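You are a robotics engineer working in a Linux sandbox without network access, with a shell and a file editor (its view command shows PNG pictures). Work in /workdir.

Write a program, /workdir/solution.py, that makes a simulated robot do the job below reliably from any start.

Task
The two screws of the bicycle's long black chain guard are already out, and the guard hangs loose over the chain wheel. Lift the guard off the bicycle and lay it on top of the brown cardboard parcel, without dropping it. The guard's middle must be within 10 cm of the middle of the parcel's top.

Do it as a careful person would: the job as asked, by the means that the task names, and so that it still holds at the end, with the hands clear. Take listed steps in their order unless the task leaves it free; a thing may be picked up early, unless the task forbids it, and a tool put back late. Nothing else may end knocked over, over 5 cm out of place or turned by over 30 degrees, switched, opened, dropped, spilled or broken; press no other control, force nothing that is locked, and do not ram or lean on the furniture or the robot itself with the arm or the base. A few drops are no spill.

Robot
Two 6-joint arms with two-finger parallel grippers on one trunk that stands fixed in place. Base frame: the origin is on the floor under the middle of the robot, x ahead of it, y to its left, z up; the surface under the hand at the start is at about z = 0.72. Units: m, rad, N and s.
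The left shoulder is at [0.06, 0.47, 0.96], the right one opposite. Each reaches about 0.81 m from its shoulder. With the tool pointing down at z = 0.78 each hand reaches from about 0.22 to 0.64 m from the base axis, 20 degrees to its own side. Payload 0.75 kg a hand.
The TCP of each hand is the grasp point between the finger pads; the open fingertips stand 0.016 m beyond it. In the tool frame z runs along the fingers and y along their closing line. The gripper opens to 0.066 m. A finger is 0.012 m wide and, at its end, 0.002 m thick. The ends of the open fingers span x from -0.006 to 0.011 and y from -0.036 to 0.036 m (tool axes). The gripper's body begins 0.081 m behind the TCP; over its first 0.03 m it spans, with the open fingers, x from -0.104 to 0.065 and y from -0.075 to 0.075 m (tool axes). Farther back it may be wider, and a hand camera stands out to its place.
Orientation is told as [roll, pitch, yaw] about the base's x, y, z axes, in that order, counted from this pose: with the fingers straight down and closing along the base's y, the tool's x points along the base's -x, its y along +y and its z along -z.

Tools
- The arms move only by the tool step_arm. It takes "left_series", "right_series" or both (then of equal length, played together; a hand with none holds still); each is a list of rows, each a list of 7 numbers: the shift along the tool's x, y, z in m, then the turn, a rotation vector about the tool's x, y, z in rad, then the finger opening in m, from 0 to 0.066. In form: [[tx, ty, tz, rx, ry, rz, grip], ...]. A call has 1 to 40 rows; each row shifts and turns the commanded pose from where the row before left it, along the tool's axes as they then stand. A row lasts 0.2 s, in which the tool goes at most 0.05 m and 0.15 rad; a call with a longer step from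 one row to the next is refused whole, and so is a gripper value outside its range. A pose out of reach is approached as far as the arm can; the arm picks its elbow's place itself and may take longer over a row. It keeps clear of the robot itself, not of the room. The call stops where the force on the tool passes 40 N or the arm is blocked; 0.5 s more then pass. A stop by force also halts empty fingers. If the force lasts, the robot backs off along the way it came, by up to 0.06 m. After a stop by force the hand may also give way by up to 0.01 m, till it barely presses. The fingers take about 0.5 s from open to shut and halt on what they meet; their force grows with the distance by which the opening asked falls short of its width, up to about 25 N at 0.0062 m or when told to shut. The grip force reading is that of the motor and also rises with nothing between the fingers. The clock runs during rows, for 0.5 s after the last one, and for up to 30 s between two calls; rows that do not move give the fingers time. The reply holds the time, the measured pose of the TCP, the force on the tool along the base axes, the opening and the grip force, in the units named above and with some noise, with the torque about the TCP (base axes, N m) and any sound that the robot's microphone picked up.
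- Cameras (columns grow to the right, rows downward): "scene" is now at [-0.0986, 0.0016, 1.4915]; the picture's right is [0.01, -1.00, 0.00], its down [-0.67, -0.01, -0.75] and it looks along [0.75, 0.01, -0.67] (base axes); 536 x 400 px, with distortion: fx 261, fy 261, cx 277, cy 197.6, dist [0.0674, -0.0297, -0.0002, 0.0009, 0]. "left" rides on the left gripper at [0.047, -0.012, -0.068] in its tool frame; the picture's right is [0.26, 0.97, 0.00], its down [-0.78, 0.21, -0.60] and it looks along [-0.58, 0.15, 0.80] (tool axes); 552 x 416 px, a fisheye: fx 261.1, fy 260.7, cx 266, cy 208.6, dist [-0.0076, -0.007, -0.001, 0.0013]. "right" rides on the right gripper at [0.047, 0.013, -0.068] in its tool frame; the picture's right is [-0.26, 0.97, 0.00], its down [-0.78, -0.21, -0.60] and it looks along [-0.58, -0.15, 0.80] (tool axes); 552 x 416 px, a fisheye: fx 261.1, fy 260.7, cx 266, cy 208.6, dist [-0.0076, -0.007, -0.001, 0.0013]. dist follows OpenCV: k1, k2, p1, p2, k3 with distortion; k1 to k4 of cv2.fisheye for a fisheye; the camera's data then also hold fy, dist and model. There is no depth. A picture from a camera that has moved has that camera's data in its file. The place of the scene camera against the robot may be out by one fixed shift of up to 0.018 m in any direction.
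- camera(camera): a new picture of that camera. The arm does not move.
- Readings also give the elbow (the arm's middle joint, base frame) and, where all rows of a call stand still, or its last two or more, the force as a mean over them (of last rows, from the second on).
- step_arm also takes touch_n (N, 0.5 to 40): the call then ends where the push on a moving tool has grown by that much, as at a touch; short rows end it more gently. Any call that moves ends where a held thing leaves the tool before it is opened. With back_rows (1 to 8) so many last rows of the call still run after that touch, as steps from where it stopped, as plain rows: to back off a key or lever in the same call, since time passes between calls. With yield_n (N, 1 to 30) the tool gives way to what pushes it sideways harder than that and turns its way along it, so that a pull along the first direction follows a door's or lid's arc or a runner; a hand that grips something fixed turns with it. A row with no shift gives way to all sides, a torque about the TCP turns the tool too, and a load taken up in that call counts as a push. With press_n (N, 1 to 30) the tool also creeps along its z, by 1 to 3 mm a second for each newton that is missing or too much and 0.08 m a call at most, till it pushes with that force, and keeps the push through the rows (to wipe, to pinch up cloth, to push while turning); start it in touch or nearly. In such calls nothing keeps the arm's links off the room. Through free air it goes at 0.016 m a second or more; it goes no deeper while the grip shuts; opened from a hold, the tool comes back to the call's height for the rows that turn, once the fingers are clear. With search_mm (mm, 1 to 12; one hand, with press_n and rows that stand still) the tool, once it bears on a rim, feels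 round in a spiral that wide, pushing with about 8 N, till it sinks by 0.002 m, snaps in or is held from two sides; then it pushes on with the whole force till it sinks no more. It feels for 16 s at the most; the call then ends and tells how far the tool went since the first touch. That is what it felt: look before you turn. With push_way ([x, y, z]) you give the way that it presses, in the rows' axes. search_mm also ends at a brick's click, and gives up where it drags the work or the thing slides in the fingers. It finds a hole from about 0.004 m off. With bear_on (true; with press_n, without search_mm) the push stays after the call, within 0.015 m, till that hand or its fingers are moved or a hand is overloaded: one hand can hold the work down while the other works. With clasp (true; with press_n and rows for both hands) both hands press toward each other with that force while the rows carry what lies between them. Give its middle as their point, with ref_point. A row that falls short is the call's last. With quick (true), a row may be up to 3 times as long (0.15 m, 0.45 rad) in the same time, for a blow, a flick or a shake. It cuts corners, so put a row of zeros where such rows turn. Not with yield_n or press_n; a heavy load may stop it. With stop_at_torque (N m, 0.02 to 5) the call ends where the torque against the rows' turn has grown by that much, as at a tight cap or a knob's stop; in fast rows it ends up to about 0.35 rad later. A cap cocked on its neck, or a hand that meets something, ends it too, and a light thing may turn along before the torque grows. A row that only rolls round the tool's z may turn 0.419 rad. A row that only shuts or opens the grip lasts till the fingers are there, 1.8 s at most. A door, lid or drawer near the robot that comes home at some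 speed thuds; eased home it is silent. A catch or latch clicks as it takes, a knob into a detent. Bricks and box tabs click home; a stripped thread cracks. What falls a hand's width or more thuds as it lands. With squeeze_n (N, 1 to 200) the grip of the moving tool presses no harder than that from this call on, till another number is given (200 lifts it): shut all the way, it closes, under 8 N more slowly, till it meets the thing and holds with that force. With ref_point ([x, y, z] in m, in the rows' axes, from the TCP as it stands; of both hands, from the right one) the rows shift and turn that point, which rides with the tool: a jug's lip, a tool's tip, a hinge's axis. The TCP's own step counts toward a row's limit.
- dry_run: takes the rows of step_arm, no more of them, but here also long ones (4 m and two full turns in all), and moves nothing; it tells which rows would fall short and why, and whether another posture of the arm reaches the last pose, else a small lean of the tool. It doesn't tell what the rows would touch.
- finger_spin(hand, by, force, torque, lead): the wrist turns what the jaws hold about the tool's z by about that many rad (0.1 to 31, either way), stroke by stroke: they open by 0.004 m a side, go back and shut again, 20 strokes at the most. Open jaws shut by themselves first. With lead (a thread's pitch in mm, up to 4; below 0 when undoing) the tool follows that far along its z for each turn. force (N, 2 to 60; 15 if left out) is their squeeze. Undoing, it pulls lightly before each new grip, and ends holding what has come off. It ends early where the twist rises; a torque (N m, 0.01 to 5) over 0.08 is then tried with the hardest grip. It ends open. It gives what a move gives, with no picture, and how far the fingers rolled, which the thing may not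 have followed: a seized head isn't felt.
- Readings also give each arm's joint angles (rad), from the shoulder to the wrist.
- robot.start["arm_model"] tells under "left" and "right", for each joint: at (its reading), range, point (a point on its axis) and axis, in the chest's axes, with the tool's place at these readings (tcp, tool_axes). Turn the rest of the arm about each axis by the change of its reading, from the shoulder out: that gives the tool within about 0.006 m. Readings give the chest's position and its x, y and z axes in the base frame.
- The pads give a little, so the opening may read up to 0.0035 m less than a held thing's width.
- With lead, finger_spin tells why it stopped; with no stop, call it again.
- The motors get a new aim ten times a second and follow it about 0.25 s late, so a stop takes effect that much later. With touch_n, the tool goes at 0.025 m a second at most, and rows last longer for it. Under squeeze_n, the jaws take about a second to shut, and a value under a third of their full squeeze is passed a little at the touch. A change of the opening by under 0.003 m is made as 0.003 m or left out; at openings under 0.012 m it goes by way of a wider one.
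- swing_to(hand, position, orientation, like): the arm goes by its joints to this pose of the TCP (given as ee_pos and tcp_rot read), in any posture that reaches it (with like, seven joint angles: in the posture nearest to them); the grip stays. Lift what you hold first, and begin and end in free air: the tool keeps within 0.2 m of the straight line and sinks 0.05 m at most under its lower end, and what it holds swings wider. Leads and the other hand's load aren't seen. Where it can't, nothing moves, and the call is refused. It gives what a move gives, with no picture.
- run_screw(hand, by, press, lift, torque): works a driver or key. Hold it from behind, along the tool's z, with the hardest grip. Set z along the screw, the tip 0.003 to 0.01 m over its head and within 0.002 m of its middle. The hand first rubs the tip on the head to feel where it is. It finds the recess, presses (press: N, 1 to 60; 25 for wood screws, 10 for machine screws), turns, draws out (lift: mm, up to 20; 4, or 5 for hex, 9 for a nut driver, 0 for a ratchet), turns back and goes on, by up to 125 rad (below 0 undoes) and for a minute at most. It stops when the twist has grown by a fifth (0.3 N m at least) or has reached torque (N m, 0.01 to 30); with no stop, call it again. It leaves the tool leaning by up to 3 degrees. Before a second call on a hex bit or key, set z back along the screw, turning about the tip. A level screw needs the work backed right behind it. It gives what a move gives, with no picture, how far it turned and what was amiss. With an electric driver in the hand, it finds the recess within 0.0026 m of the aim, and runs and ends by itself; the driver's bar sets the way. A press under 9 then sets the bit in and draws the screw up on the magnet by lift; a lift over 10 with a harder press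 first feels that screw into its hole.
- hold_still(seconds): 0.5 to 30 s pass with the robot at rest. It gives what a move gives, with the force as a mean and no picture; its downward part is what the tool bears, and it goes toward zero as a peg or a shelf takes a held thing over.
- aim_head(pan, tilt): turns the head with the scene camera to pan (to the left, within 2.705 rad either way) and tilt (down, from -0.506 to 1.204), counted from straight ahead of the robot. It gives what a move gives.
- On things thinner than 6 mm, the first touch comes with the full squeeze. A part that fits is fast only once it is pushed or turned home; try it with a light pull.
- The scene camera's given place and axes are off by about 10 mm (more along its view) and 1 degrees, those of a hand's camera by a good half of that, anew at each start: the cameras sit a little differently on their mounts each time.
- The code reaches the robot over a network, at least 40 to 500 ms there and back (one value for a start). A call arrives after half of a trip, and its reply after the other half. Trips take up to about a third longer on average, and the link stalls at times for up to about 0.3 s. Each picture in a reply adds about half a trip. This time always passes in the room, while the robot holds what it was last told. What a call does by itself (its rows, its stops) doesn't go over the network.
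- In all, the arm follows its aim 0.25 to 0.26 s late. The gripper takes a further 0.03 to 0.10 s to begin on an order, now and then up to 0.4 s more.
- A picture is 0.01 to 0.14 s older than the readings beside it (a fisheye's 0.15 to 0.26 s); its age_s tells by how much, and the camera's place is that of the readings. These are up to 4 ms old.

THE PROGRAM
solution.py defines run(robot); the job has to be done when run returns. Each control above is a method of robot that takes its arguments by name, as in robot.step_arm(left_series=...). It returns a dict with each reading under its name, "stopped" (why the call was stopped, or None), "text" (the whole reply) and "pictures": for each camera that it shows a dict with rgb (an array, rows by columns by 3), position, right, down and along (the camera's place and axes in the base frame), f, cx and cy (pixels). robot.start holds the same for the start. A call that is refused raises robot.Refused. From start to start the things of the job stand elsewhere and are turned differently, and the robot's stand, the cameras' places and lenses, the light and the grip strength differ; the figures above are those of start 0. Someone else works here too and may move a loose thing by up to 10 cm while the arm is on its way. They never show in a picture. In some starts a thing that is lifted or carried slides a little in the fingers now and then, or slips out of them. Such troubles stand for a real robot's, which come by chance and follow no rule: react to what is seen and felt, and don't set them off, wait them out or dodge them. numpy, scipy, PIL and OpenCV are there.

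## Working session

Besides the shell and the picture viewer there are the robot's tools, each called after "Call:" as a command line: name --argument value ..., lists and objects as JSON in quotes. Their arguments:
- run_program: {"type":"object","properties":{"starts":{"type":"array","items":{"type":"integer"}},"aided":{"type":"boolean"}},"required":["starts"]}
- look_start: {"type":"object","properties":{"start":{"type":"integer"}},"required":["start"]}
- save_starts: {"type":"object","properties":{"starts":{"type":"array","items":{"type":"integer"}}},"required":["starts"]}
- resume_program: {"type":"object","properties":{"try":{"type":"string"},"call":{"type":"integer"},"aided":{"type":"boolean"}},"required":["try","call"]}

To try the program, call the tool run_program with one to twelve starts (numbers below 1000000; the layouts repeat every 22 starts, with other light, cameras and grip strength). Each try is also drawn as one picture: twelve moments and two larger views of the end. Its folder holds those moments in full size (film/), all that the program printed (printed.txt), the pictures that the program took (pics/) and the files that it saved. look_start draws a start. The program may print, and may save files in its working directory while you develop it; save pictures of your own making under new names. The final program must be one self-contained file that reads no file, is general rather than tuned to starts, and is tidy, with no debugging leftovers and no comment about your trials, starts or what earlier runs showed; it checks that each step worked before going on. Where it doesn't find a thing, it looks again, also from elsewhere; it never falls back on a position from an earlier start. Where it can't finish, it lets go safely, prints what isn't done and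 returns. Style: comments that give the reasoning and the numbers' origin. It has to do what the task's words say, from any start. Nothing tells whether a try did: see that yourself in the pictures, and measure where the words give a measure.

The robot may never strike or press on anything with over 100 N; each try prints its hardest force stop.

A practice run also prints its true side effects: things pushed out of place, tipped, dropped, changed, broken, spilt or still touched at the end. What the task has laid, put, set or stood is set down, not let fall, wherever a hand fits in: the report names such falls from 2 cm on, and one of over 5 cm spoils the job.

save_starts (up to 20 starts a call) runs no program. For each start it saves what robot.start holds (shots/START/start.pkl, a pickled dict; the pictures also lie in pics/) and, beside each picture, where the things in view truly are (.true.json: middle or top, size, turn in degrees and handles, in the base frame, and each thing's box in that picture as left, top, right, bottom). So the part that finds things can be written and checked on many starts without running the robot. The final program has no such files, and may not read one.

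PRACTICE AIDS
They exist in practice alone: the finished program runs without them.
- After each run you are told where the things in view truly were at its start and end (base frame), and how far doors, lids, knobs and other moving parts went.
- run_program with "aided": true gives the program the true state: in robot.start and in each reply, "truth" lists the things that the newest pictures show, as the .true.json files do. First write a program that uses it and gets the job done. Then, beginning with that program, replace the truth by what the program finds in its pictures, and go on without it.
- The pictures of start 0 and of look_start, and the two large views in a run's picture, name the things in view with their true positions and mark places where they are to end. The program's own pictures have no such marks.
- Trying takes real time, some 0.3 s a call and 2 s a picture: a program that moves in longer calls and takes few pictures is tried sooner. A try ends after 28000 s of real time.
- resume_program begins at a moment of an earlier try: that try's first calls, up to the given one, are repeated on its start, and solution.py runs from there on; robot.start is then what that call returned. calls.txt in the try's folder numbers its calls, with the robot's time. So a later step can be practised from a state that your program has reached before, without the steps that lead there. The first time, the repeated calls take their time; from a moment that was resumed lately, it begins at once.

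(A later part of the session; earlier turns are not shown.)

```bash
cd /workdir/dev && python3 mkfinal.py; cd /workdir; grep -c DBG solution.py; cmp solution.py final_v2.py && echo same; wc solution.py
```

```text
unused in edges {'eye'}
unused in left_of {'points'}
1769 lines; long: []
0
same
 1768 12063 93209 solution.py
```

```bash
cd /workdir; sed -n 1,420p solution.py
```

```text
"""Lifts the loose chain guard off a bicycle and lays it on the cardboard parcel.

There is no depth camera, so every thing is placed by fitting a model of its known shape to the
edges in a picture: roughly from the head, then to millimetres from the hand that is to touch it.
The job goes in rounds, and each round starts from what is seen and felt:

1. find the bicycle, the parcel and the guard, turning the head if need be;
2. choose the hand and the grasp, close in under the hand's camera and grip;
3. raise the guard clear of the crank and the brackets, then draw it outward;
4. carry it round the bicycle, by way of the other hand if the parcel is far;
5. set it down face down, slip the fingers out, draw back and look whether it lies there.

A step that fails raises a Setback, and the next round goes on from there.
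Lengths are in m and angles in rad, unless a comment says otherwise.
"""

from functools import partial
from itertools import product

import cv2
import numpy as np
from numpy.linalg import inv as inverse
from scipy.ndimage import map_coordinates
from scipy.optimize import minimize
from scipy.spatial import cKDTree
from scipy.spatial.transform import Rotation

X, Y, Z = np.eye(3)
HANDS = ("left", "right")
DOWN = np.diag([-1.0, 1, -1])               # tool axes at a read orientation of zero
TABLE = 0.72                                # height of the counter (robot's description)


# ---------------------------------------------------------------- poses (4 x 4 matrices)

def unit(v):
    v = np.asarray(v, float)
    return v / (np.linalg.norm(v, axis=-1, keepdims=True) + 1e-12)


def pose(rotation=np.eye(3), position=(0, 0, 0)):
    """One pose, or a stack of them where either part is a stack."""
    T = np.zeros(np.broadcast_shapes(np.shape(rotation)[:-2], np.shape(position)[:-1]) + (4, 4))
    T[..., :3, :3], T[..., :3, 3], T[..., 3, 3] = rotation, position, 1
    return T


def turn(vector):
    """The rotation matrix of a rotation vector, or a stack of them."""
    vector = np.asarray(vector, float)
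    return Rotation.from_rotvec(vector.reshape(-1, 3)).as_matrix().reshape(vector.shape + (3,))


def turn_of(rotation):
    return Rotation.from_matrix(rotation).as_rotvec()


def about(axis, angles):
    """The rotation about an axis by one angle, or a stack for several."""
    return turn(np.multiply.outer(angles, axis))


def apply(T, points):
    """Points carried by one pose, or by each pose of a stack."""
    points = np.asarray(points)
    moved = np.atleast_2d(points) @ np.swapaxes(T[..., :3, :3], -1, -2) + T[..., None, :3, 3]
    return moved[..., 0, :] if points.ndim == 1 else moved


def shifted(T, by):
    return pose(T[..., :3, :3], T[..., :3, 3] + by)


def backed(tool, by):
    """The tool drawn back along its fingers."""
    return shifted(tool, -by * tool[..., :3, 2])


def axes(z, y):
    """The rotation with this z axis whose y axis is nearest to y."""
    z = unit(z)
    x = unit(np.cross(y, z))
    return np.column_stack([x, np.cross(z, x), z])


def nudged(T, steps, pivot):
    """T after steps (shift, turn about pivot), all in T's own axes; one step or a stack."""
    steps = np.asarray(steps)
    R = turn(steps[..., 3:])
    return T @ pose(R, steps[..., :3] + pivot - R @ pivot)


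def in_parts(measure, poses):
    """A measure of each of many poses, taken 800 at a time to spare memory."""
    return np.concatenate([measure(part) for part in np.array_split(poses, len(poses) // 800 + 1)])


def along(corners, step):
    """Evenly spaced points on a polyline, and the direction at each."""
    corners = np.asarray(corners, float)
    legs = np.diff(corners, axis=0)
    run = np.r_[0, np.cumsum(np.linalg.norm(legs, axis=1))]
    count = max(1, round(run[-1] / step))
    at = (np.arange(count) + 0.5) * run[-1] / count
    points = np.column_stack([np.interp(at, run, c) for c in corners.T])
    return points, unit(legs[np.searchsorted(run, at) - 1])


# ---------------------------------------------------------------- pictures

BINS = 16                                   # directions of an edge's bright side


class View:
    """One picture, its lens, and maps of its edges."""

    def __init__(self, picture):
        self.lens, self.fisheye = picture, picture.get("model") == "fisheye"
        frame = np.column_stack([picture["right"], picture["down"], picture["along"]])
        self.place = pose(Rotation.from_matrix(frame).as_matrix(), picture["position"])
        rgb = np.asarray(picture["rgb"], np.float32)
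        self.height, self.width = rgb.shape[:2]
        self.usable = np.zeros(rgb.shape[:2], np.uint8)
        self.usable[2:-2, 2:-2] = 1
        if self.fisheye:                        # its picture is black beyond 285 px
            v, u = np.indices(rgb.shape[:2])
            self.usable[np.hypot(u - picture["cx"], v - picture["cy"]) > 278] = 0
        # The counter is white marble, so the brightest tenth gives exposure and colour cast.
        grey = rgb.mean(2)
        white = rgb[grey >= np.percentile(grey[self.usable > 0], 90)].mean(0)
        self.colour = cv2.GaussianBlur(rgb / (white + 1), (0, 0), 1.0)
        self.grey = self.colour.mean(2)
        # Cardboard: red exceeds blue by 0.11 to 0.17 of the sum, and green lies half way.
        red, green, blue = np.moveaxis(self.colour, -1, 0)
        warmth = (red - blue) / (3 * self.grey + 0.05)
        self.cardboard = (np.clip((warmth - 0.05) / 0.04, 0, 1) * (self.grey > 0.24)
                          * (np.abs(green - 0.55 * red - 0.45 * blue) < 0.27 * (red - blue)))
        # Gold on black: a spot, under 30 px wide, that is warmer than all around it.
        spots = cv2.morphologyEx(cv2.GaussianBlur(red - blue, (0, 0), 2), cv2.MORPH_TOPHAT, np.ones((31, 31)))
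        self.gold = cv2.GaussianBlur(np.clip(spots / 0.06, 0, 1), (0, 0), 3)
        # The root lifts the weak edges between black parts.
        lifted = np.sqrt(self.grey + 0.01)
        self.slope = [cv2.Sobel(lifted, cv2.CV_32F, *d, scale=1 / 8) for d in ((1, 0), (0, 1))]
        self.fields = {}

    @property
    def eye(self):
        return self.place[:3, 3]

    def project(self, points):
        """Pixels of base-frame points; what the lens cannot see lands far outside."""
        k = self.lens["dist"]
        x, y, z = np.moveaxis((points - self.eye) @ self.place[:3, :3], -1, 0)
        if self.fisheye:
            r = np.hypot(x, y) + 1e-9
            angle = np.minimum(np.arctan2(r, z), 1.5)
            a2 = angle * angle
            gain = angle * (1 + a2 * (k[0] + a2 * (k[1] + a2 * (k[2] + a2 * k[3])))) / r
            u, v = x * gain, y * gain
        else:
            z = np.maximum(z, 1e-3)
            x, y = x / z, y / z
            r2 = np.minimum(x * x + y * y, 2.5)     # the polynomial folds back farther out
            gain = 1 + r2 * (k[0] + r2 * (k[1] + r2 * k[4]))
            u = x * gain + 2 * k[2] * x * y + k[3] * (r2 + 2 * x * x)
            v = y * gain + 2 * k[3] * x * y + k[2] * (r2 + 2 * y * y)
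        return np.stack([self.lens["f"] * u + self.lens["cx"],
                         self.lens["fy"] * v + self.lens["cy"]], -1)

    def rays(self, pixels):
        """Base-frame directions of pixels."""
        lens = self.lens
        K = np.array([[lens["f"], 0, lens["cx"]], [0, lens["fy"], lens["cy"]], [0, 0, 1]])
        model = cv2.fisheye if self.fisheye else cv2
        flat = model.undistortPoints(np.asarray(pixels, float).reshape(-1, 1, 2), K,
                                     np.asarray(lens["dist"], float))[:, 0]
        return unit(np.column_stack([flat, np.ones(len(flat))])) @ self.place[:3, :3].T

    def cell(self, pixels):
        """Row and column of pixels; those outside fall on the unusable border."""
        return (np.clip(pixels[..., 1] + 0.5, 0, self.height - 1).astype(int),
                np.clip(pixels[..., 0] + 0.5, 0, self.width - 1).astype(int))

    def sees(self, points):
        return self.usable[self.cell(self.project(points))] > 0

    def bright(self, points):
        """The share of points that lie on something too bright to be black paint."""
        cells = self.cell(self.project(points))
        return (np.clip((self.grey[cells] - 0.45) * 5, 0, 1) * self.usable[cells]).mean(-1)

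    def beside(self, balls):
        """The usable pixels that these balls, rows of (x, y, z, radius), do not cover."""
        usable = self.usable.copy()
        for ball, at in zip(balls, self.project(balls[:, :3])):
            x, y, z = (ball[:3] - self.eye) @ self.place[:3, :3]
            if z > 0 and np.abs(at).max() < 2000:
                size = self.lens["f"] * ball[3] / np.linalg.norm([x, y, z])
                cv2.circle(usable, tuple(map(int, at)), int(size), 0, -1)
        return usable

    def hide_balls(self, balls):
        """Marks balls as blocking the view."""
        self.usable, self.fields = self.beside(balls), {}

    def hide(self, points, margin):
        """Marks the hull of these points, widened by margin (px), as blocking the view."""
        hull = cv2.convexHull(np.clip(self.project(points), -3000, 3000).astype(np.int32))
        cv2.fillConvexPoly(self.usable, hull, 0)
        cv2.polylines(self.usable, [hull], True, 0, 2 * margin)
        self.fields = {}

    def field(self, spread):
        """Per direction: how well an edge within about `spread` px supports an outline."""
        if not self.fields:
            gx, gy = self.slope
            size = np.hypot(gx, gy) + 1e-9
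            v, u = np.indices(size.shape, np.float32)
            crest = np.ones(size.shape, bool)
            for side in (1, -1):
                crest &= size >= cv2.remap(size, u + side * gx / size, v + side * gy / size,
                                           cv2.INTER_LINEAR)
            # Saturating at a step of some 4 % of white makes faint and strong edges count alike.
            strength = crest * self.usable * size ** 2 / (size ** 2 + 0.014 ** 2)
            bearing = np.arctan2(gy, gx)
            lobes = np.empty((BINS, *size.shape), np.float32)
            for lobe, way in zip(lobes, np.arange(BINS, dtype=np.float32) * 2 * np.pi / BINS):
                facing = np.cos(bearing - way)
                # The background is mostly, but not always, the brighter side.
                lobe[:] = strength * (np.exp(12 * (facing - 1)) + 0.6 * np.exp(-12 * (facing + 1)))
            self.fields[0] = lobes
        if spread not in self.fields:
            lobes = np.empty_like(self.fields[0])
            for lobe, sharp in zip(lobes, self.fields[0]):
                lobe[:] = np.minimum(cv2.GaussianBlur(sharp, (0, 0), spread) * spread * 2.5, 1)
            lobes -= 0.7 * lobes.mean(0)            # clutter fits every direction, so none
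            lobes[:, self.usable == 0] = 0.15       # hidden parts speak neither for nor against
            self.fields[spread] = lobes.astype(np.float16)
        return self.fields[spread]


def sampled(view, chart, poses, points, *layers):
    """Mean of a chart over a model's points, for each of many poses; a point may have its own layer."""
    def mean(part):
        return chart[(*layers, *view.cell(view.project(apply(part, points))))].mean(1, float)

    return in_parts(mean, poses)


def edge_strip(corners, outward, step):
    """Rows (point, direction, outward direction) along an edge of a model."""
    points, ahead = along(corners, step)
    out = outward(points, ahead) if callable(outward) else np.broadcast_to(outward, points.shape)
    return np.stack([points, ahead, out], 1)


def outline(view, edges, T):
    """Pixels, outward normals and pixels per metre of model edges at one pose or a stack."""
    at = view.project(apply(T, edges[:, 0]))
    ahead = view.project(apply(T, edges[:, 0] + 1e-3 * edges[:, 1])) - at
    out = view.project(apply(T, edges[:, 0] + 1e-3 * edges[:, 2])) - at
    normal = unit(ahead[..., ::-1] * [1, -1])
    normal *= np.where((normal * out).sum(-1, keepdims=True) < 0, -1, 1)
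    return at, normal, 1e3 * np.linalg.norm(ahead, axis=-1)


def bin_of(normal):
    """Which of the BINS directions an edge's normal has."""
    return np.round(np.arctan2(normal[..., 1], normal[..., 0]) * BINS / 2 / np.pi).astype(int) % BINS


def thinned(view, edges, T, count):
    """At most `count` edge points in sight, spread evenly over the picture."""
    at, _, scale = outline(view, edges, T)
    run = np.cumsum(scale * view.usable[view.cell(at)])
    if not run.any():
        return edges[:0]
    return edges[np.unique(np.searchsorted(run, (np.arange(count) + 0.5) * run[-1] / count))]


def leverage(view, edges, T, pivot):
    """Outline, and how many pixels each point moves outward per unit of each step of T."""
    at, normal, _ = outline(view, edges, T)
    moved = view.project(apply(nudged(T, 1e-4 * np.eye(6), pivot), edges[:, 0]))
    return at, normal, ((moved - at) * normal).sum(-1).T / 1e-4


def nearest_edges(view, at, normal, reach):
    """Offset (px) along each normal of the best edge within reach, and its weight."""
    offsets = np.arange(-reach - 1, reach + 1.01, 0.5)
    tangent = normal[:, ::-1] * [1, -1]
    grid = (at[:, None, None] + offsets[:, None, None] * normal[:, None, None]
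            + np.arange(-2, 3)[:, None] * tangent[:, None, None])
    gx, gy = (map_coordinates(s, [grid[..., 1], grid[..., 0]], order=1).mean(2) for s in view.slope)
    across = gx * normal[:, :1] + gy * normal[:, 1:]
    size = np.abs(across)
    before, peak, after = size[:, :-2], size[:, 1:-1], size[:, 2:]
    weight = (peak ** 2 / (peak ** 2 + 0.01 ** 2) * (peak >= before) * (peak >= after)
              * (peak / (np.hypot(gx, gy)[:, 1:-1] + 1e-9)) ** 8
              * np.where(across[:, 1:-1] > 0, 1, 0.7) * np.exp(-(offsets[1:-1] / reach) ** 2))
    best = np.arange(len(at)), weight.argmax(1)
    fine = 0.25 * (after - before)[best] / ((2 * peak - before - after)[best] + 1e-9)
    return offsets[1:-1][best[1]] + np.clip(fine, -0.25, 0.25), weight[best] * view.usable[view.cell(at)]


def align(view, model, T, doubt, pivot=np.zeros(3), spreads=(8, 5, 3, 2), swarm=2500):
    """Moves a model from about T until its outline lies on the picture's edges.

    `doubt` holds the standard deviations of T (shift, turn about pivot; own axes). A swarm
    of poses is narrowed on ever sharper edge maps, which gets past the bicycle's many false
    edges; least squares then gives the last fraction of a pixel. Returns the pose and the
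    share of the outline that edges bear out.
    """
    doubt, pivot = np.asarray(doubt, float), np.asarray(pivot, float)
    prior = np.diag(doubt ** -2.0)
    chance = np.random.default_rng(0)
    steps = chance.normal(size=(3 * swarm, 6)) * doubt
    steps[0] = 0
    best = steps[0]
    for spread in np.repeat(spreads, 2):
        now = nudged(T, best, pivot)
        edges = thinned(view, model.edges(apply(inverse(now), view.eye)), now, 110)
        if len(edges) < 12:
            return T, 0.0
        _, normal, lever = leverage(view, edges, now, pivot)
        poses = nudged(T, steps, pivot)
        merit = sampled(view, view.field(spread), poses, edges[:, 0], bin_of(normal))
        merit -= in_parts(partial(model.misfit, view), poses) + 0.004 * ((steps / doubt) ** 2).sum(1)
        leaders = steps[np.argsort(-merit)[:swarm // 40]]
        best = leaders[0]
        # Offspring scatter such that their outlines move by about the present spread.
        scatter = np.linalg.inv(lever.T @ lever / len(lever) / (0.4 * spread) ** 2 + 4 * prior)
        steps = np.vstack([leaders, np.repeat(leaders, 40, 0)
                           + chance.normal(size=(40 * len(leaders), 6)) @ np.linalg.cholesky(scatter).T])
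    for reach in (4, 3, 3, 2, 2, 2):
        now = nudged(T, best, pivot)
        edges = thinned(view, model.edges(apply(inverse(now), view.eye)), now, 250)
        if len(edges) < 12:
            return T, 0.0
        at, normal, lever = leverage(view, edges, now, pivot)
        offset, weight = nearest_edges(view, at, normal, reach)
        # Neighbouring points err together, so each counts as if it were 3 px uncertain.
        trust = lever.T * weight / (1 + (2 * offset / reach) ** 2) / 3.0 ** 2
        best = best + np.linalg.solve(trust @ lever + prior, trust @ offset - prior @ best)
    # A short piece of outline fits almost anywhere; the guard's is 180 px or more from the head
    # and 420 px or more from a hand.
    length = 6 * len(np.unique(np.round(at / 6), axis=0)) / (420 if view.fisheye else 180)
    return nudged(T, best, pivot), np.mean((weight > 0.25) & (np.abs(offset) < 1.5)) * min(length, 1)


def align_turned(view, model, T, doubt, pivot, axis):
    """Like align, for a thing that may also have swung far about an axis (its own frame)."""
    seen, support = align(view, model, T, doubt, pivot)
    if support > 0.7:
        return seen, support
    starts = [nudged(T, np.r_[0, 0, 0, angle * axis], pivot) for angle in np.arange(-0.9, 1, 0.3)]
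    fits = [align(view, model, start, 2 * np.asarray(doubt), pivot, swarm=800) for start in starts]
    other = max(fits, key=lambda fit: fit[1])
    return other if other[1] > support + 0.1 else (seen, support)


# ---------------------------------------------------------------- shapes
# For `align`, each shape tells its edges as seen from an eye (in its own frame), and a misfit:
# how badly the picture's tones suit it at each of many poses.

class Fingers:
    """The fingertips' outline as the hand camera sees it, in the tool frame."""

    def __init__(self, opening):
        self.opening = opening

    def side(self, sign, points):
        return (np.asarray(points) + [0, self.opening / 2, 0]) * [1, sign, 1]

    def edges(self, eye):
        # Measured in hand-camera pictures: the back of a finger, its end, the edge of its pad.
        lines = (([[0.0085, 0.0022, 0.0174], [0.0162, 0.0177, -0.02]], X + Y),
                 ([[0.0085, 0, 0.0174], [-0.001, 0, 0.0174]], Z),
                 ([[-0.001, 0, 0.0174], [-0.0214, 0.0054, -0.04]], -X - Y))
        return np.concatenate([edge_strip(self.side(s, line), out * [1, s, 1], 0.001)
                               for s in (1, -1) for line, out in lines])

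    def hulls(self):
        """Point sets whose hulls cover the fingers: a wedge and a root for each."""
        wedge = [[0.0085, 0, 0.0174], [-0.001, 0, 0.0174], [0.0085, 0.0022, 0.0174],
                 [0.018, 0.002, -0.026], [0.018, 0.021, -0.026], [-0.017, 0.004, -0.026]]
        root = [[x, y, z] for x in (-0.028, 0.025) for y in (0.007, 0.029) for z in (-0.06, -0.1)]
        root = wedge[3:] + root + [[0.025, y, -0.035] for y in (0.007, 0.029)]
        return [self.side(s, part) for s in (1, -1) for part in (wedge, root)]

    def misfit(self, view, poses):
        """Fingers are dark and the counter is bright, which tells their outline from inner edges."""
        points, _, out = np.moveaxis(self.edges(None)[::3], 1, 0)
        inside, outside = (apply(poses, points + by * out) for by in (-0.001, 0.001))
        return view.bright(inside) - view.bright(outside)


class Guard:
    """The chain guard: a flat plate shaped like a hockey stick, with a flange along its top.

    Its frame lies in the middle of its 0.498 x 0.111 x 0.031 m box: x to the curved nose,
    y to the flange, z out of the lettered face. The outline was measured in close pictures.
    """

    FACE, RIM, TOP, ROUND = 0.0155, -0.0145, 0.0555, 0.005
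    WEIGHT = np.array([0.025, 0.026, 0.01])     # the centroid of plate and flange
    BACK = np.array([[-0.249, 0.044], [-0.248, 0.05], [-0.2424, 0.0555], [0.138, 0.0555]]
                    + [[0.138 + 0.111 * np.sin(a), -0.0555 + 0.111 * np.cos(a)]
                       for a in np.radians(np.arange(10, 91, 10))])
    BELLY = np.array([[0.249, -0.0555], [0.2166, -0.0555], [0.2056, -0.035], [0.19, -0.018],
                      [0.166, -0.0016], [0.145, 0.005], [0.124, 0.006], [0.108, -0.003],
                      [0.094, -0.0204], [0, -0.01], [-0.1, 0.0053], [-0.18, 0.023],
                      [-0.243, 0.0373], [-0.249, 0.044]])

    LOGO = np.array([0.084, 0.0215, FACE])      # a gold hexagon, 22 x 16 mm, beside the lettering

    def __init__(self, lit=False, dark=True):
        """`lit`: it hangs upright, so the glossy flange is much brighter than the face.

        `dark`: it looks black, which it does not at the glancing view of the hand that holds it.
```

Call:
run_program --starts '[1122,1123,1124,1125,1126,1127,1128,1129,1130,1131]'

```text
start 1122: the program ran to its end; ended at 111 s after 53 calls; force stops 0; side effects: none; picture: runs/119_start1122/film.png
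truly, at the start (base frame, m): chain guard middle [0.605, 0.323, 1.022], turned -92.0 degrees; parcel middle [0.441, -0.056, 0.795], turned 61.0 degrees; rear guard bracket middle [0.599, 0.437, 1.11], turned to 0.0 degrees (shut 0.0, open 0.0); right pedal middle [0.512, 0.332, 0.942], turned to 0.0 degrees (shut 0.0, open 360.0); front wheel middle [0.622, -0.421, 1.063], turned to -0.6 degrees (shut 0.0, open 360.0); rear sprocket middle [0.615, 0.697, 1.112], turned to -2.3 degrees (shut 0.0, open 360.0); rear brake stirrup middle [0.659, 0.342, 1.053], slid to -0.0 (shut 0.0, open 0.004); rear wheel middle [0.662, 0.697, 1.112], turned to 0.0 degrees (shut 0.0, open 360.0); flat screwdriver middle [0.406, -0.474, 0.731], turned -30.0 degrees
truly, at the end (base frame, m): chain guard middle [0.451, -0.062, 0.885], turned -122.0 degrees; parcel middle [0.441, -0.056, 0.795], turned 61.0 degrees; rear guard bracket middle [0.6, 0.437, 1.11], turned to -0.0 degrees (shut 0.0, open 0.0); front wheel middle [0.622, -0.421, 1.063], turned to -0.6 degrees (shut 0.0, open 360.0); right pedal middle [0.512, 0.33, 0.941], turned to 0.0 degrees (shut 0.0, open 360.0); rear brake stirrup middle [0.659, 0.342, 1.053], slid to -0.0 (shut 0.0, open 0.004); flat screwdriver middle [0.406, -0.474, 0.731], turned -30.0 degrees; rear wheel middle [0.662, 0.697, 1.112], turned to 0.0 degrees (shut 0.0, open 360.0)
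truly, parts that move: rear guard bracket turns from 0 (shut) to 0 (open) degrees: 0 at the start, 0 to 0 on the way, -0 at the end; right pedal turns from 0 (shut) to 360 (open) degrees: 0 at the start, 0 to 0 on the way, 0 at the end; front wheel turns from 0 (shut) to 360 (open) degrees: -0.6 at the start, -0.6 to -0.6 on the way, -0.6 at the end; rear sprocket turns from 0 (shut) to 360 (open) degrees: -2.3 at the start, -3.9 to -2.3 on the way, -3.9 at the end; rear brake stirrup slides from 0 (shut) to 4 (open) mm: -0 at the start, -0 to -0 on the way, -0 at the end; rear wheel turns from 0 (shut) to 360 (open) degrees: 0 at the start, 0 to 0 on the way, 0 at the end; pedal crank turns from 0 (shut) to 360 (open) degrees: -1 at the start, -1.6 to -1 on the way, -1.6 at the end; bicycle stand turns from 0 (shut) to 72 (open) degrees: -0 at the start, -0 to -0 on the way, -0 at the end
The guard lies on the parcel.

start 1123: the program ran to its end; ended at 155 s after 69 calls; force stops 0; side effects: none; picture: runs/119_start1123/film.png
truly, at the start (base frame, m): chain guard middle [0.555, 0.073, 1.022], turned -92.0 degrees; parcel middle [0.374, -0.302, 0.795], turned 119.0 degrees; stand catch middle [0.53, 0.481, 1.092], turned to -0.0 degrees (shut 0.0, open 90.0); rear sprocket middle [0.565, 0.447, 1.112], turned to -2.3 degrees (shut 0.0, open 360.0); rear wheel middle [0.612, 0.447, 1.112], turned to 0.0 degrees (shut 0.0, open 360.0); front wheel middle [0.572, -0.671, 1.063], turned to -0.6 degrees (shut 0.0, open 360.0); rear guard bracket middle [0.549, 0.187, 1.11], turned to 0.0 degrees (shut 0.0, open 0.0); front brake stirrup middle [0.589, -0.498, 1.407], slid to -0.0 (shut 0.0, open 0.004); long brake rod middle [0.589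, -0.235, 1.269], slid to -0.0 (shut -0.001, open 0.005); bicycle stand middle [0.611, 0.43, 0.887], turned to -0.0 degrees (shut 0.0, open 72.0)
truly, at the end (base frame, m): chain guard middle [0.39, -0.283, 0.885], turned 73.0 degrees; parcel middle [0.374, -0.302, 0.795], turned 119.0 degrees; rear wheel middle [0.612, 0.447, 1.112], turned to 0.0 degrees (shut 0.0, open 360.0); front wheel middle [0.572, -0.671, 1.062], turned to -0.6 degrees (shut 0.0, open 360.0); front brake stirrup middle [0.589, -0.498, 1.407], slid to -0.0 (shut 0.0, open 0.004); rear guard bracket middle [0.549, 0.187, 1.11], turned to -0.0 degrees (shut 0.0, open 0.0); long brake rod middle [0.589, -0.235, 1.269], slid to -0.0 (shut -0.001, open 0.005); upper bell crank middle [0.59, -0.375, 1.423], turned to -0.0 degrees (shut -3.0, open 15.0); front guard bracket middle [0.558, -0.15, 1.087], turned to 0.0 degrees (shut 0.0, open 0.0); bicycle stand middle [0.611, 0.43, 0.887], turned to -0.0 degrees (shut 0.0, open 72.0)
truly, parts that move: stand catch turns from 0 (shut) to 90 (open) degrees: -0 at the start, -0 to -0 on the way, -0 at the end; rear sprocket turns from 0 (shut) to 360 (open) degrees: -2.3 at the start, -3.5 to -2.3 on the way, -3.4 at the end; rear wheel turns from 0 (shut) to 360 (open) degrees: 0 at the start, 0 to 0 on the way, 0 at the end; front wheel turns from 0 (shut) to 360 (open) degrees: -0.6 at the start, -0.6 to -0.6 on the way, -0.6 at the end; rear guard bracket turns from 0 (shut) to 0 (open) degrees: 0 at the start, 0 to 0 on the way, -0 at the end; front brake stirrup slides from 0 (shut) to 4 (open) mm: -0 at the start, -0 to -0 on the way, -0 at the end; long brake rod slides from -1 (shut) to 5 (open) mm: -0 at the start, -0 to -0 on the way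, -0 at the end; bicycle stand turns from 0 (shut) to 72 (open) degrees: -0 at the start, -0 to -0 on the way, -0 at the end
The guard lies on the parcel.

start 1124: the program ran to its end; ended at 129 s after 56 calls; force stops 0; side effects: none; picture: runs/119_start1124/film.png
truly, at the start (base frame, m): chain guard middle [0.555, 0.273, 1.022], turned -92.0 degrees; parcel middle [0.486, -0.033, 0.795], turned 112.0 degrees; rear guard bracket middle [0.549, 0.387, 1.11], turned to 0.0 degrees (shut 0.0, open 0.0); front wheel middle [0.572, -0.471, 1.063], turned to -0.6 degrees (shut 0.0, open 360.0); rear sprocket middle [0.565, 0.647, 1.112], turned to -2.3 degrees (shut 0.0, open 360.0); right pedal middle [0.462, 0.282, 0.942], turned to 0.0 degrees (shut 0.0, open 360.0); rear wheel middle [0.612, 0.647, 1.112], turned to 0.0 degrees (shut 0.0, open 360.0); rear brake stirrup middle [0.609, 0.292, 1.053], slid to -0.0 (shut 0.0, open 0.004); front brake stirrup middle [0.589, -0.298, 1.407], slid to -0.0 (shut 0.0, open 0.004); flat screwdriver middle [0.356, -0.524, 0.731], turned -30.0 degrees; bicycle middle [0.612, 0.374, 1.34], turned -90.0 degrees; bicycle stand middle [0.611, 0.63, 0.887], turned to -0.0 degrees (shut 0.0, open 72.0)
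truly, at the end (base frame, m): chain guard middle [0.503, -0.067, 0.885], turned -159.0 degrees; parcel middle [0.486, -0.033, 0.795], turned 112.0 degrees; rear guard bracket middle [0.549, 0.387, 1.11], turned to -0.0 degrees (shut 0.0, open 0.0); front wheel middle [0.572, -0.471, 1.062], turned to -0.6 degrees (shut 0.0, open 360.0); rear sprocket middle [0.565, 0.647, 1.112], turned to -3.8 degrees (shut 0.0, open 360.0); right pedal middle [0.462, 0.281, 0.941], turned to 0.0 degrees (shut 0.0, open 360.0); rear wheel middle [0.612, 0.647, 1.112], turned to 0.0 degrees (shut 0.0, open 360.0); rear brake stirrup middle [0.609, 0.292, 1.053], slid to -0.0 (shut 0.0, open 0.004); spray bottle trigger middle [0.43, -0.783, 0.945], turned to -0.0 degrees (shut 0.0, open 20.0); front brake stirrup middle [0.588, -0.298, 1.406], slid to -0.0 (shut 0.0, open 0.004); flat screwdriver middle [0.356, -0.524, 0.731], turned -30.0 degrees; bicycle middle [0.612, 0.374, 1.34], turned -90.0 degrees
truly, parts that move: rear guard bracket turns from 0 (shut) to 0 (open) degrees: 0 at the start, 0 to 0 on the way, -0 at the end; front wheel turns from 0 (shut) to 360 (open) degrees: -0.6 at the start, -0.6 to -0.6 on the way, -0.6 at the end; rear sprocket turns from 0 (shut) to 360 (open) degrees: -2.3 at the start, -3.9 to -2.3 on the way, -3.8 at the end; right pedal turns from 0 (shut) to 360 (open) degrees: 0 at the start, 0 to 0 on the way, 0 at the end; rear wheel turns from 0 (shut) to 360 (open) degrees: 0 at the start, 0 to 0 on the way, 0 at the end; rear brake stirrup slides from 0 (shut) to 4 (open) mm: -0 at the start, -0 to -0 on the way, -0 at the end; front brake stirrup slides from 0 (shut) to 4 (open) mm: -0 at the start, -0 to -0 on the way, -0 at the end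; bicycle stand turns from 0 (shut) to 72 (open) degrees: -0 at the start, -0 to -0 on the way, -0 at the end
The guard lies on the parcel.

start 1125: the program ran to its end; ended at 166 s after 78 calls; force stops 1, the hardest at 40 N; side effects: none; picture: runs/119_start1125/film.png
truly, at the start (base frame, m): chain guard middle [0.705, 0.223, 1.022], turned -92.0 degrees; parcel middle [0.534, -0.097, 0.795], turned 102.0 degrees; stand catch middle [0.68, 0.631, 1.092], turned to -0.0 degrees (shut 0.0, open 90.0); rear guard bracket middle [0.699, 0.337, 1.11], turned to 0.0 degrees (shut 0.0, open 0.0); front wheel middle [0.722, -0.521, 1.063], turned to -0.6 degrees (shut 0.0, open 360.0); rear sprocket middle [0.715, 0.597, 1.112], turned to -2.3 degrees (shut 0.0, open 360.0); right pedal middle [0.612, 0.232, 0.942], turned to 0.0 degrees (shut 0.0, open 360.0)
truly, at the end (base frame, m): chain guard middle [0.551, -0.103, 0.885], turned 119.0 degrees; parcel middle [0.534, -0.097, 0.795], turned 102.0 degrees; stand catch middle [0.68, 0.632, 1.092], turned to -0.0 degrees (shut 0.0, open 90.0); rear guard bracket middle [0.7, 0.338, 1.11], turned to -0.0 degrees (shut 0.0, open 0.0); front wheel middle [0.722, -0.521, 1.063], turned to -0.6 degrees (shut 0.0, open 360.0); rear sprocket middle [0.715, 0.597, 1.113], turned to -4.7 degrees (shut 0.0, open 360.0)
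truly, parts that move: stand catch turns from 0 (shut) to 90 (open) degrees: -0 at the start, -0 to -0 on the way, -0 at the end; rear guard bracket turns from 0 (shut) to 0 (open) degrees: 0 at the start, 0 to 0 on the way, -0 at the end; front wheel turns from 0 (shut) to 360 (open) degrees: -0.6 at the start, -0.6 to -0.5 on the way, -0.6 at the end; rear sprocket turns from 0 (shut) to 360 (open) degrees: -2.3 at the start, -4.7 to -2.3 on the way, -4.7 at the end; right pedal turns from 0 (shut) to 360 (open) degrees: 0 at the start, 0 to 0 on the way, 0 at the end; rear brake stirrup slides from 0 (shut) to 4 (open) mm: -0 at the start, -0 to -0 on the way, -0 at the end; rear wheel turns from 0 (shut) to 360 (open) degrees: 0 at the start, 0 to 0 on the way, 0 at the end; pedal crank turns from 0 (shut) to 360 (open) degrees: -1 at the start, -2 to -1 on the way, -1.9 at the end
The guard lies on the parcel.

start 1126: the program ran to its end; ended at 167 s after 73 calls; force stops 0; side effects: none; picture: runs/119_start1126/film.png
truly, at the start (base frame, m): chain guard middle [0.605, 0.123, 1.022], turned -92.0 degrees; parcel middle [0.456, -0.118, 0.795], turned 30.0 degrees; stand catch middle [0.58, 0.531, 1.092], turned to -0.0 degrees (shut 0.0, open 90.0); rear sprocket middle [0.615, 0.497, 1.112], turned to -2.3 degrees (shut 0.0, open 360.0); rear wheel middle [0.662, 0.497, 1.112], turned to 0.0 degrees (shut 0.0, open 360.0); front wheel middle [0.622, -0.621, 1.063], turned to -0.6 degrees (shut 0.0, open 360.0); rear guard bracket middle [0.599, 0.237, 1.11], turned to 0.0 degrees (shut 0.0, open 0.0); front brake stirrup middle [0.639, -0.448, 1.407], slid to -0.0 (shut 0.0, open 0.004)
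truly, at the end (base frame, m): chain guard middle [0.489, -0.088, 0.885], turned 151.0 degrees; parcel middle [0.456, -0.118, 0.795], turned 30.0 degrees; stand catch middle [0.58, 0.531, 1.092], turned to -0.0 degrees (shut 0.0, open 90.0); rear sprocket middle [0.615, 0.497, 1.112], turned to -3.6 degrees (shut 0.0, open 360.0); rear wheel middle [0.662, 0.497, 1.112], turned to 0.0 degrees (shut 0.0, open 360.0); front wheel middle [0.622, -0.621, 1.062], turned to -0.6 degrees (shut 0.0, open 360.0); rear guard bracket middle [0.599, 0.237, 1.11], turned to -0.0 degrees (shut 0.0, open 0.0); front brake stirrup middle [0.639, -0.448, 1.406], slid to -0.0 (shut 0.0, open 0.004)
truly, parts that move: stand catch turns from 0 (shut) to 90 (open) degrees: -0 at the start, -0 to -0 on the way, -0 at the end; rear sprocket turns from 0 (shut) to 360 (open) degrees: -2.3 at the start, -3.7 to -2.3 on the way, -3.6 at the end; rear wheel turns from 0 (shut) to 360 (open) degrees: 0 at the start, 0 to 0 on the way, 0 at the end; front wheel turns from 0 (shut) to 360 (open) degrees: -0.6 at the start, -0.6 to -0.6 on the way, -0.6 at the end; rear guard bracket turns from 0 (shut) to 0 (open) degrees: 0 at the start, 0 to 0 on the way, -0 at the end; front brake stirrup slides from 0 (shut) to 4 (open) mm: -0 at the start, -0 to -0 on the way, -0 at the end; right pedal turns from 0 (shut) to 360 (open) degrees: 0 at the start, 0 to 0 on the way, 0 at the end; bicycle stand turns from 0 (shut) to 72 (open) degrees: -0 at the start, -0 to -0 on the way, -0 at the end
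The guard lies on the parcel.

start 1127: the program ran to its end; ended at 127 s after 55 calls; force stops 1, the hardest at 40 N; side effects: none; picture: runs/119_start1127/film.png
truly, at the start (base frame, m): chain guard middle [0.657, -0.129, 1.022], turned -137.0 degrees; parcel middle [0.402, -0.173, 0.795], turned -128.0 degrees; long brake rod middle [0.462, -0.371, 1.269], slid to -0.0 (shut -0.001, open 0.005); front wheel middle [0.142, -0.667, 1.063], turned to -0.6 degrees (shut 0.0, open 360.0); left pedal middle [0.618, -0.459, 1.174], turned to 0.0 degrees (shut 0.0, open 360.0); pedal crank middle [0.598, -0.249, 1.058], turned to -1.0 degrees (shut 0.0, open 360.0); handlebar middle [0.37, -0.516, 1.536], turned to -41.6 degrees (shut -62.0, open 62.0)
truly, at the end (base frame, m): chain guard middle [0.424, -0.18, 0.885], turned -96.0 degrees; parcel middle [0.402, -0.173, 0.795], turned -129.0 degrees; long brake rod middle [0.462, -0.37, 1.269], slid to -0.0 (shut -0.001, open 0.005); front guard bracket middle [0.5, -0.288, 1.087], turned to 0.0 degrees (shut 0.0, open 0.0); lower bell crank middle [0.545, -0.285, 1.101], turned to -0.0 degrees (shut -1.0, open 5.0); front brake stirrup middle [0.276, -0.556, 1.406], slid to -0.0 (shut 0.0, open 0.004); front wheel middle [0.142, -0.666, 1.062], turned to -0.6 degrees (shut 0.0, open 360.0); pedal crank middle [0.598, -0.249, 1.058], turned to -18.2 degrees (shut 0.0, open 360.0); left pedal middle [0.646, -0.43, 1.209], turned to 0.0 degrees (shut 0.0, open 360.0); handlebar middle [0.369, -0.516, 1.536], turned to -41.8 degrees (shut -62.0, open 62.0)
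truly, parts that move: long brake rod slides from -1 (shut) to 5 (open) mm: -0 at the start, -0 to -0 on the way, -0 at the end; front wheel turns from 0 (shut) to 360 (open) degrees: -0.6 at the start, -0.6 to -0.6 on the way, -0.6 at the end; left pedal turns from 0 (shut) to 360 (open) degrees: 0 at the start, 0 to 0 on the way, 0 at the end; pedal crank turns from 0 (shut) to 360 (open) degrees: -1 at the start, -18.2 to -1 on the way, -18.2 at the end; handlebar turns from -62 (shut) to 62 (open) degrees: -41.6 at the start, -41.8 to -41.6 on the way, -41.8 at the end; rear brake stirrup slides from 0 (shut) to 4 (open) mm: -0 at the start, -0 to -0 on the way, -0 at the end; right pedal turns from 0 (shut) to 360 (open) degrees: 0 at the start, 0 to 0 on the way, 0 at the end; rear guard bracket turns from 0 (shut) to 0 (open) degrees: 0 at the start, 0 to 0 on the way, -0 at the end
The guard lies on the parcel.

start 1128: the program ran to its end; ended at 124 s after 54 calls; force stops 0; side effects: none; picture: runs/119_start1128/film.png
truly, at the start (base frame, m): chain guard middle [0.655, 0.273, 1.022], turned -92.0 degrees; parcel middle [0.466, -0.122, 0.795], turned -155.0 degrees; rear guard bracket middle [0.649, 0.387, 1.11], turned to 0.0 degrees (shut 0.0, open 0.0); front wheel middle [0.672, -0.471, 1.063], turned to -0.6 degrees (shut 0.0, open 360.0); right pedal middle [0.562, 0.282, 0.942], turned to 0.0 degrees (shut 0.0, open 360.0); stand catch middle [0.63, 0.681, 1.092], turned to -0.0 degrees (shut 0.0, open 90.0); rear sprocket middle [0.665, 0.647, 1.112], turned to -2.3 degrees (shut 0.0, open 360.0); flat screwdriver middle [0.456, -0.524, 0.731], turned -30.0 degrees; rear wheel middle [0.712, 0.647, 1.112], turned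 to 0.0 degrees (shut 0.0, open 360.0)
truly, at the end (base frame, m): chain guard middle [0.482, -0.115, 0.885], turned -142.0 degrees; parcel middle [0.466, -0.122, 0.795], turned -155.0 degrees; rear guard bracket middle [0.649, 0.387, 1.11], turned to -0.0 degrees (shut 0.0, open 0.0); front wheel middle [0.672, -0.471, 1.062], turned to -0.6 degrees (shut 0.0, open 360.0); right pedal middle [0.562, 0.281, 0.941], turned to 0.0 degrees (shut 0.0, open 360.0); rear sprocket middle [0.665, 0.647, 1.113], turned to -3.5 degrees (shut 0.0, open 360.0); flat screwdriver middle [0.456, -0.524, 0.731], turned -30.0 degrees
truly, parts that move: rear guard bracket turns from 0 (shut) to 0 (open) degrees: 0 at the start, 0 to 0 on the way, -0 at the end; front wheel turns from 0 (shut) to 360 (open) degrees: -0.6 at the start, -0.6 to -0.6 on the way, -0.6 at the end; right pedal turns from 0 (shut) to 360 (open) degrees: 0 at the start, 0 to 0 on the way, 0 at the end; stand catch turns from 0 (shut) to 90 (open) degrees: -0 at the start, -0 to -0 on the way, -0 at the end; rear sprocket turns from 0 (shut) to 360 (open) degrees: -2.3 at the start, -3.6 to -2.3 on the way, -3.5 at the end; rear wheel turns from 0 (shut) to 360 (open) degrees: 0 at the start, 0 to 0 on the way, 0 at the end; rear brake stirrup slides from 0 (shut) to 4 (open) mm: -0 at the start, -0 to -0 on the way, -0 at the end; pedal crank turns from 0 (shut) to 360 (open) degrees: -1 at the start, -1.5 to -1 on the way, -1.5 at the end
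The guard lies on the parcel.

start 1129: the program ran to its end; ended at 192 s after 77 calls; force stops 0; side effects: none; picture: runs/119_start1129/film.png
truly, at the start (base frame, m): chain guard middle [0.624, 0.162, 1.022], turned -47.0 degrees; parcel middle [0.685, -0.166, 0.795], turned -137.0 degrees; bicycle stand middle [0.411, 0.453, 0.887], turned to -0.0 degrees (shut 0.0, open 72.0); brown rag middle [0.467, 0.345, 0.735], its own corners [[0.486, 0.395, 0.721], [0.418, 0.438, 0.72], [0.439, 0.34, 0.721], [0.545, 0.351, 0.722]], 25% lying open; short screw middle [0.585, 0.376, 0.724], turned -15.0 degrees; stand catch middle [0.317, 0.432, 1.092], turned to -0.0 degrees (shut 0.0, open 90.0); pliers handle middle [0.637, 0.335, 0.729], turned to -0.0 degrees (shut -13.0, open 22.0); combination pliers middle [0.651, 0.36, 0.728], turned -45.0 degrees; rear sprocket middle [0.366, 0.433, 1.112], turned to -2.3 degrees (shut 0.0, open 360.0); rear wheel middle [0.399, 0.466, 1.112], turned to 0.0 degrees (shut 0.0, open 360.0); right pedal middle [0.552, 0.102, 0.942], turned to 0.0 degrees (shut 0.0, open 360.0)
truly, at the end (base frame, m): chain guard middle [0.659, -0.162, 0.885], turned 134.0 degrees; parcel middle [0.685, -0.166, 0.795], turned -137.0 degrees; stand catch middle [0.317, 0.432, 1.092], turned to -0.0 degrees (shut 0.0, open 90.0); rear wheel middle [0.399, 0.466, 1.112], turned to 0.0 degrees (shut 0.0, open 360.0); rear guard bracket middle [0.539, 0.238, 1.11], turned to 0.0 degrees (shut 0.0, open 0.0); bicycle stand middle [0.411, 0.453, 0.887], turned to -0.0 degrees (shut 0.0, open 72.0); rear brake stirrup middle [0.649, 0.213, 1.053], slid to -0.0 (shut 0.0, open 0.004); right pedal middle [0.552, 0.101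, 0.941], turned to 0.0 degrees (shut 0.0, open 360.0)
truly, parts that move: bicycle stand turns from 0 (shut) to 72 (open) degrees: -0 at the start, -0 to -0 on the way, -0 at the end; stand catch turns from 0 (shut) to 90 (open) degrees: -0 at the start, -0 to -0 on the way, -0 at the end; pliers handle turns from -13 (shut) to 22 (open) degrees: -0 at the start, -0 to -0 on the way, -0 at the end; rear sprocket turns from 0 (shut) to 360 (open) degrees: -2.3 at the start, -3.3 to -2.3 on the way, -3.3 at the end; rear wheel turns from 0 (shut) to 360 (open) degrees: 0 at the start, 0 to 0 on the way, 0 at the end; right pedal turns from 0 (shut) to 360 (open) degrees: 0 at the start, 0 to 0 on the way, 0 at the end; rear guard bracket turns from 0 (shut) to 0 (open) degrees: 0 at the start, 0 to 0 on the way, 0 at the end; rear brake stirrup slides from 0 (shut) to 4 (open) mm: -0 at the start, -0 to -0 on the way, -0 at the end
The guard lies on the parcel.

start 1130: the program ran to its end; ended at 102 s after 45 calls; force stops 0; side effects: none; picture: runs/119_start1130/film.png
truly, at the start (base frame, m): chain guard middle [0.452, -0.411, 0.905], turned -146.0 degrees; parcel middle [0.578, -0.226, 0.795], turned -111.0 degrees; front guard bracket middle [0.395, -0.534, 1.087], turned to -0.0 degrees (shut 0.0, open 0.0); long brake rod middle [0.357, -0.616, 1.269], slid to -0.0 (shut -0.001, open 0.005); pedal crank middle [0.493, -0.494, 1.058], turned to -54.6 degrees (shut 0.0, open 360.0); right pedal middle [0.387, -0.407, 0.88], turned to 56.1 degrees (shut 0.0, open 360.0); rear brake stirrup middle [0.603, -0.399, 1.053], slid to -0.0 (shut 0.0, open 0.004); left pedal middle [0.617, -0.599, 1.236], turned to 0.4 degrees (shut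 0.0, open 360.0); rear guard bracket middle [0.628, -0.289, 1.11], turned to -0.0 degrees (shut 0.0, open 0.0); bicycle middle [0.663, -0.343, 1.34], turned -135.0 degrees
truly, at the end (base frame, m): chain guard middle [0.609, -0.172, 0.885], turned -131.0 degrees; parcel middle [0.578, -0.226, 0.795], turned -111.0 degrees; front guard bracket middle [0.396, -0.535, 1.087], turned to -0.0 degrees (shut 0.0, open 0.0); long brake rod middle [0.359, -0.617, 1.269], slid to -0.0 (shut -0.001, open 0.005); pedal crank middle [0.494, -0.495, 1.058], turned to -54.7 degrees (shut 0.0, open 360.0); right pedal middle [0.387, -0.408, 0.881], turned to 56.1 degrees (shut 0.0, open 360.0); rear brake stirrup middle [0.604, -0.4, 1.053], slid to -0.0 (shut 0.0, open 0.004); left pedal middle [0.619, -0.6, 1.235], turned to 0.4 degrees (shut 0.0, open 360.0); rear guard bracket middle [0.629, -0.29, 1.11], turned to -0.0 degrees (shut 0.0, open 0.0); bicycle middle [0.664, -0.344, 1.34], turned -135.0 degrees
truly, parts that move: front guard bracket turns from 0 (shut) to 0 (open) degrees: -0 at the start, -0 to -0 on the way, -0 at the end; long brake rod slides from -1 (shut) to 5 (open) mm: -0 at the start, -0 to -0 on the way, -0 at the end; pedal crank turns from 0 (shut) to 360 (open) degrees: -54.6 at the start, -54.7 to -54.5 on the way, -54.7 at the end; right pedal turns from 0 (shut) to 360 (open) degrees: 56.1 at the start, 56 to 56.1 on the way, 56.1 at the end; rear brake stirrup slides from 0 (shut) to 4 (open) mm: -0 at the start, -0 to -0 on the way, -0 at the end; left pedal turns from 0 (shut) to 360 (open) degrees: 0.4 at the start, 0.4 to 0.4 on the way, 0.4 at the end; rear guard bracket turns from 0 (shut) to 0 (open) degrees: -0 at the start, -0 to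 -0 on the way, -0 at the end; pliers handle turns from -13 (shut) to 22 (open) degrees: -0 at the start, -0 to -0 on the way, -0 at the end
The guard lies on the parcel.

start 1131: the program ran to its end; ended at 172 s after 82 calls; force stops 1, the hardest at 40 N; side effects: none; picture: runs/119_start1131/film.png
truly, at the start (base frame, m): chain guard middle [0.705, 0.223, 1.022], turned -92.0 degrees; parcel middle [0.556, -0.077, 0.795], turned -148.0 degrees; stand catch middle [0.68, 0.631, 1.092], turned to -0.0 degrees (shut 0.0, open 90.0); rear guard bracket middle [0.699, 0.337, 1.11], turned to 0.0 degrees (shut 0.0, open 0.0); front wheel middle [0.722, -0.521, 1.063], turned to -0.6 degrees (shut 0.0, open 360.0); rear sprocket middle [0.715, 0.597, 1.112], turned to -2.3 degrees (shut 0.0, open 360.0); right pedal middle [0.612, 0.232, 0.942], turned to 0.0 degrees (shut 0.0, open 360.0)
truly, at the end (base frame, m): chain guard middle [0.603, -0.07, 0.885], turned 179.0 degrees; parcel middle [0.556, -0.077, 0.795], turned -148.0 degrees; stand catch middle [0.68, 0.631, 1.092], turned to -0.0 degrees (shut 0.0, open 90.0); rear guard bracket middle [0.699, 0.337, 1.11], turned to -0.0 degrees (shut 0.0, open 0.0); front wheel middle [0.722, -0.521, 1.062], turned to -0.6 degrees (shut 0.0, open 360.0); rear sprocket middle [0.715, 0.597, 1.113], turned to -3.9 degrees (shut 0.0, open 360.0)
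truly, parts that move: stand catch turns from 0 (shut) to 90 (open) degrees: -0 at the start, -0 to -0 on the way, -0 at the end; rear guard bracket turns from 0 (shut) to 0 (open) degrees: 0 at the start, 0 to 0 on the way, -0 at the end; front wheel turns from 0 (shut) to 360 (open) degrees: -0.6 at the start, -0.6 to -0.6 on the way, -0.6 at the end; rear sprocket turns from 0 (shut) to 360 (open) degrees: -2.3 at the start, -4 to -2.3 on the way, -3.9 at the end; right pedal turns from 0 (shut) to 360 (open) degrees: 0 at the start, 0 to 0 on the way, 0 at the end; rear brake stirrup slides from 0 (shut) to 4 (open) mm: -0 at the start, -0 to -0 on the way, -0 at the end; pedal crank turns from 0 (shut) to 360 (open) degrees: -1 at the start, -1.7 to -1 on the way, -1.6 at the end; rear wheel turns from 0 (shut) to 360 (open) degrees: 0 at the start, 0 to 0 on the way, 0 at the end
The guard lies on the parcel.
```

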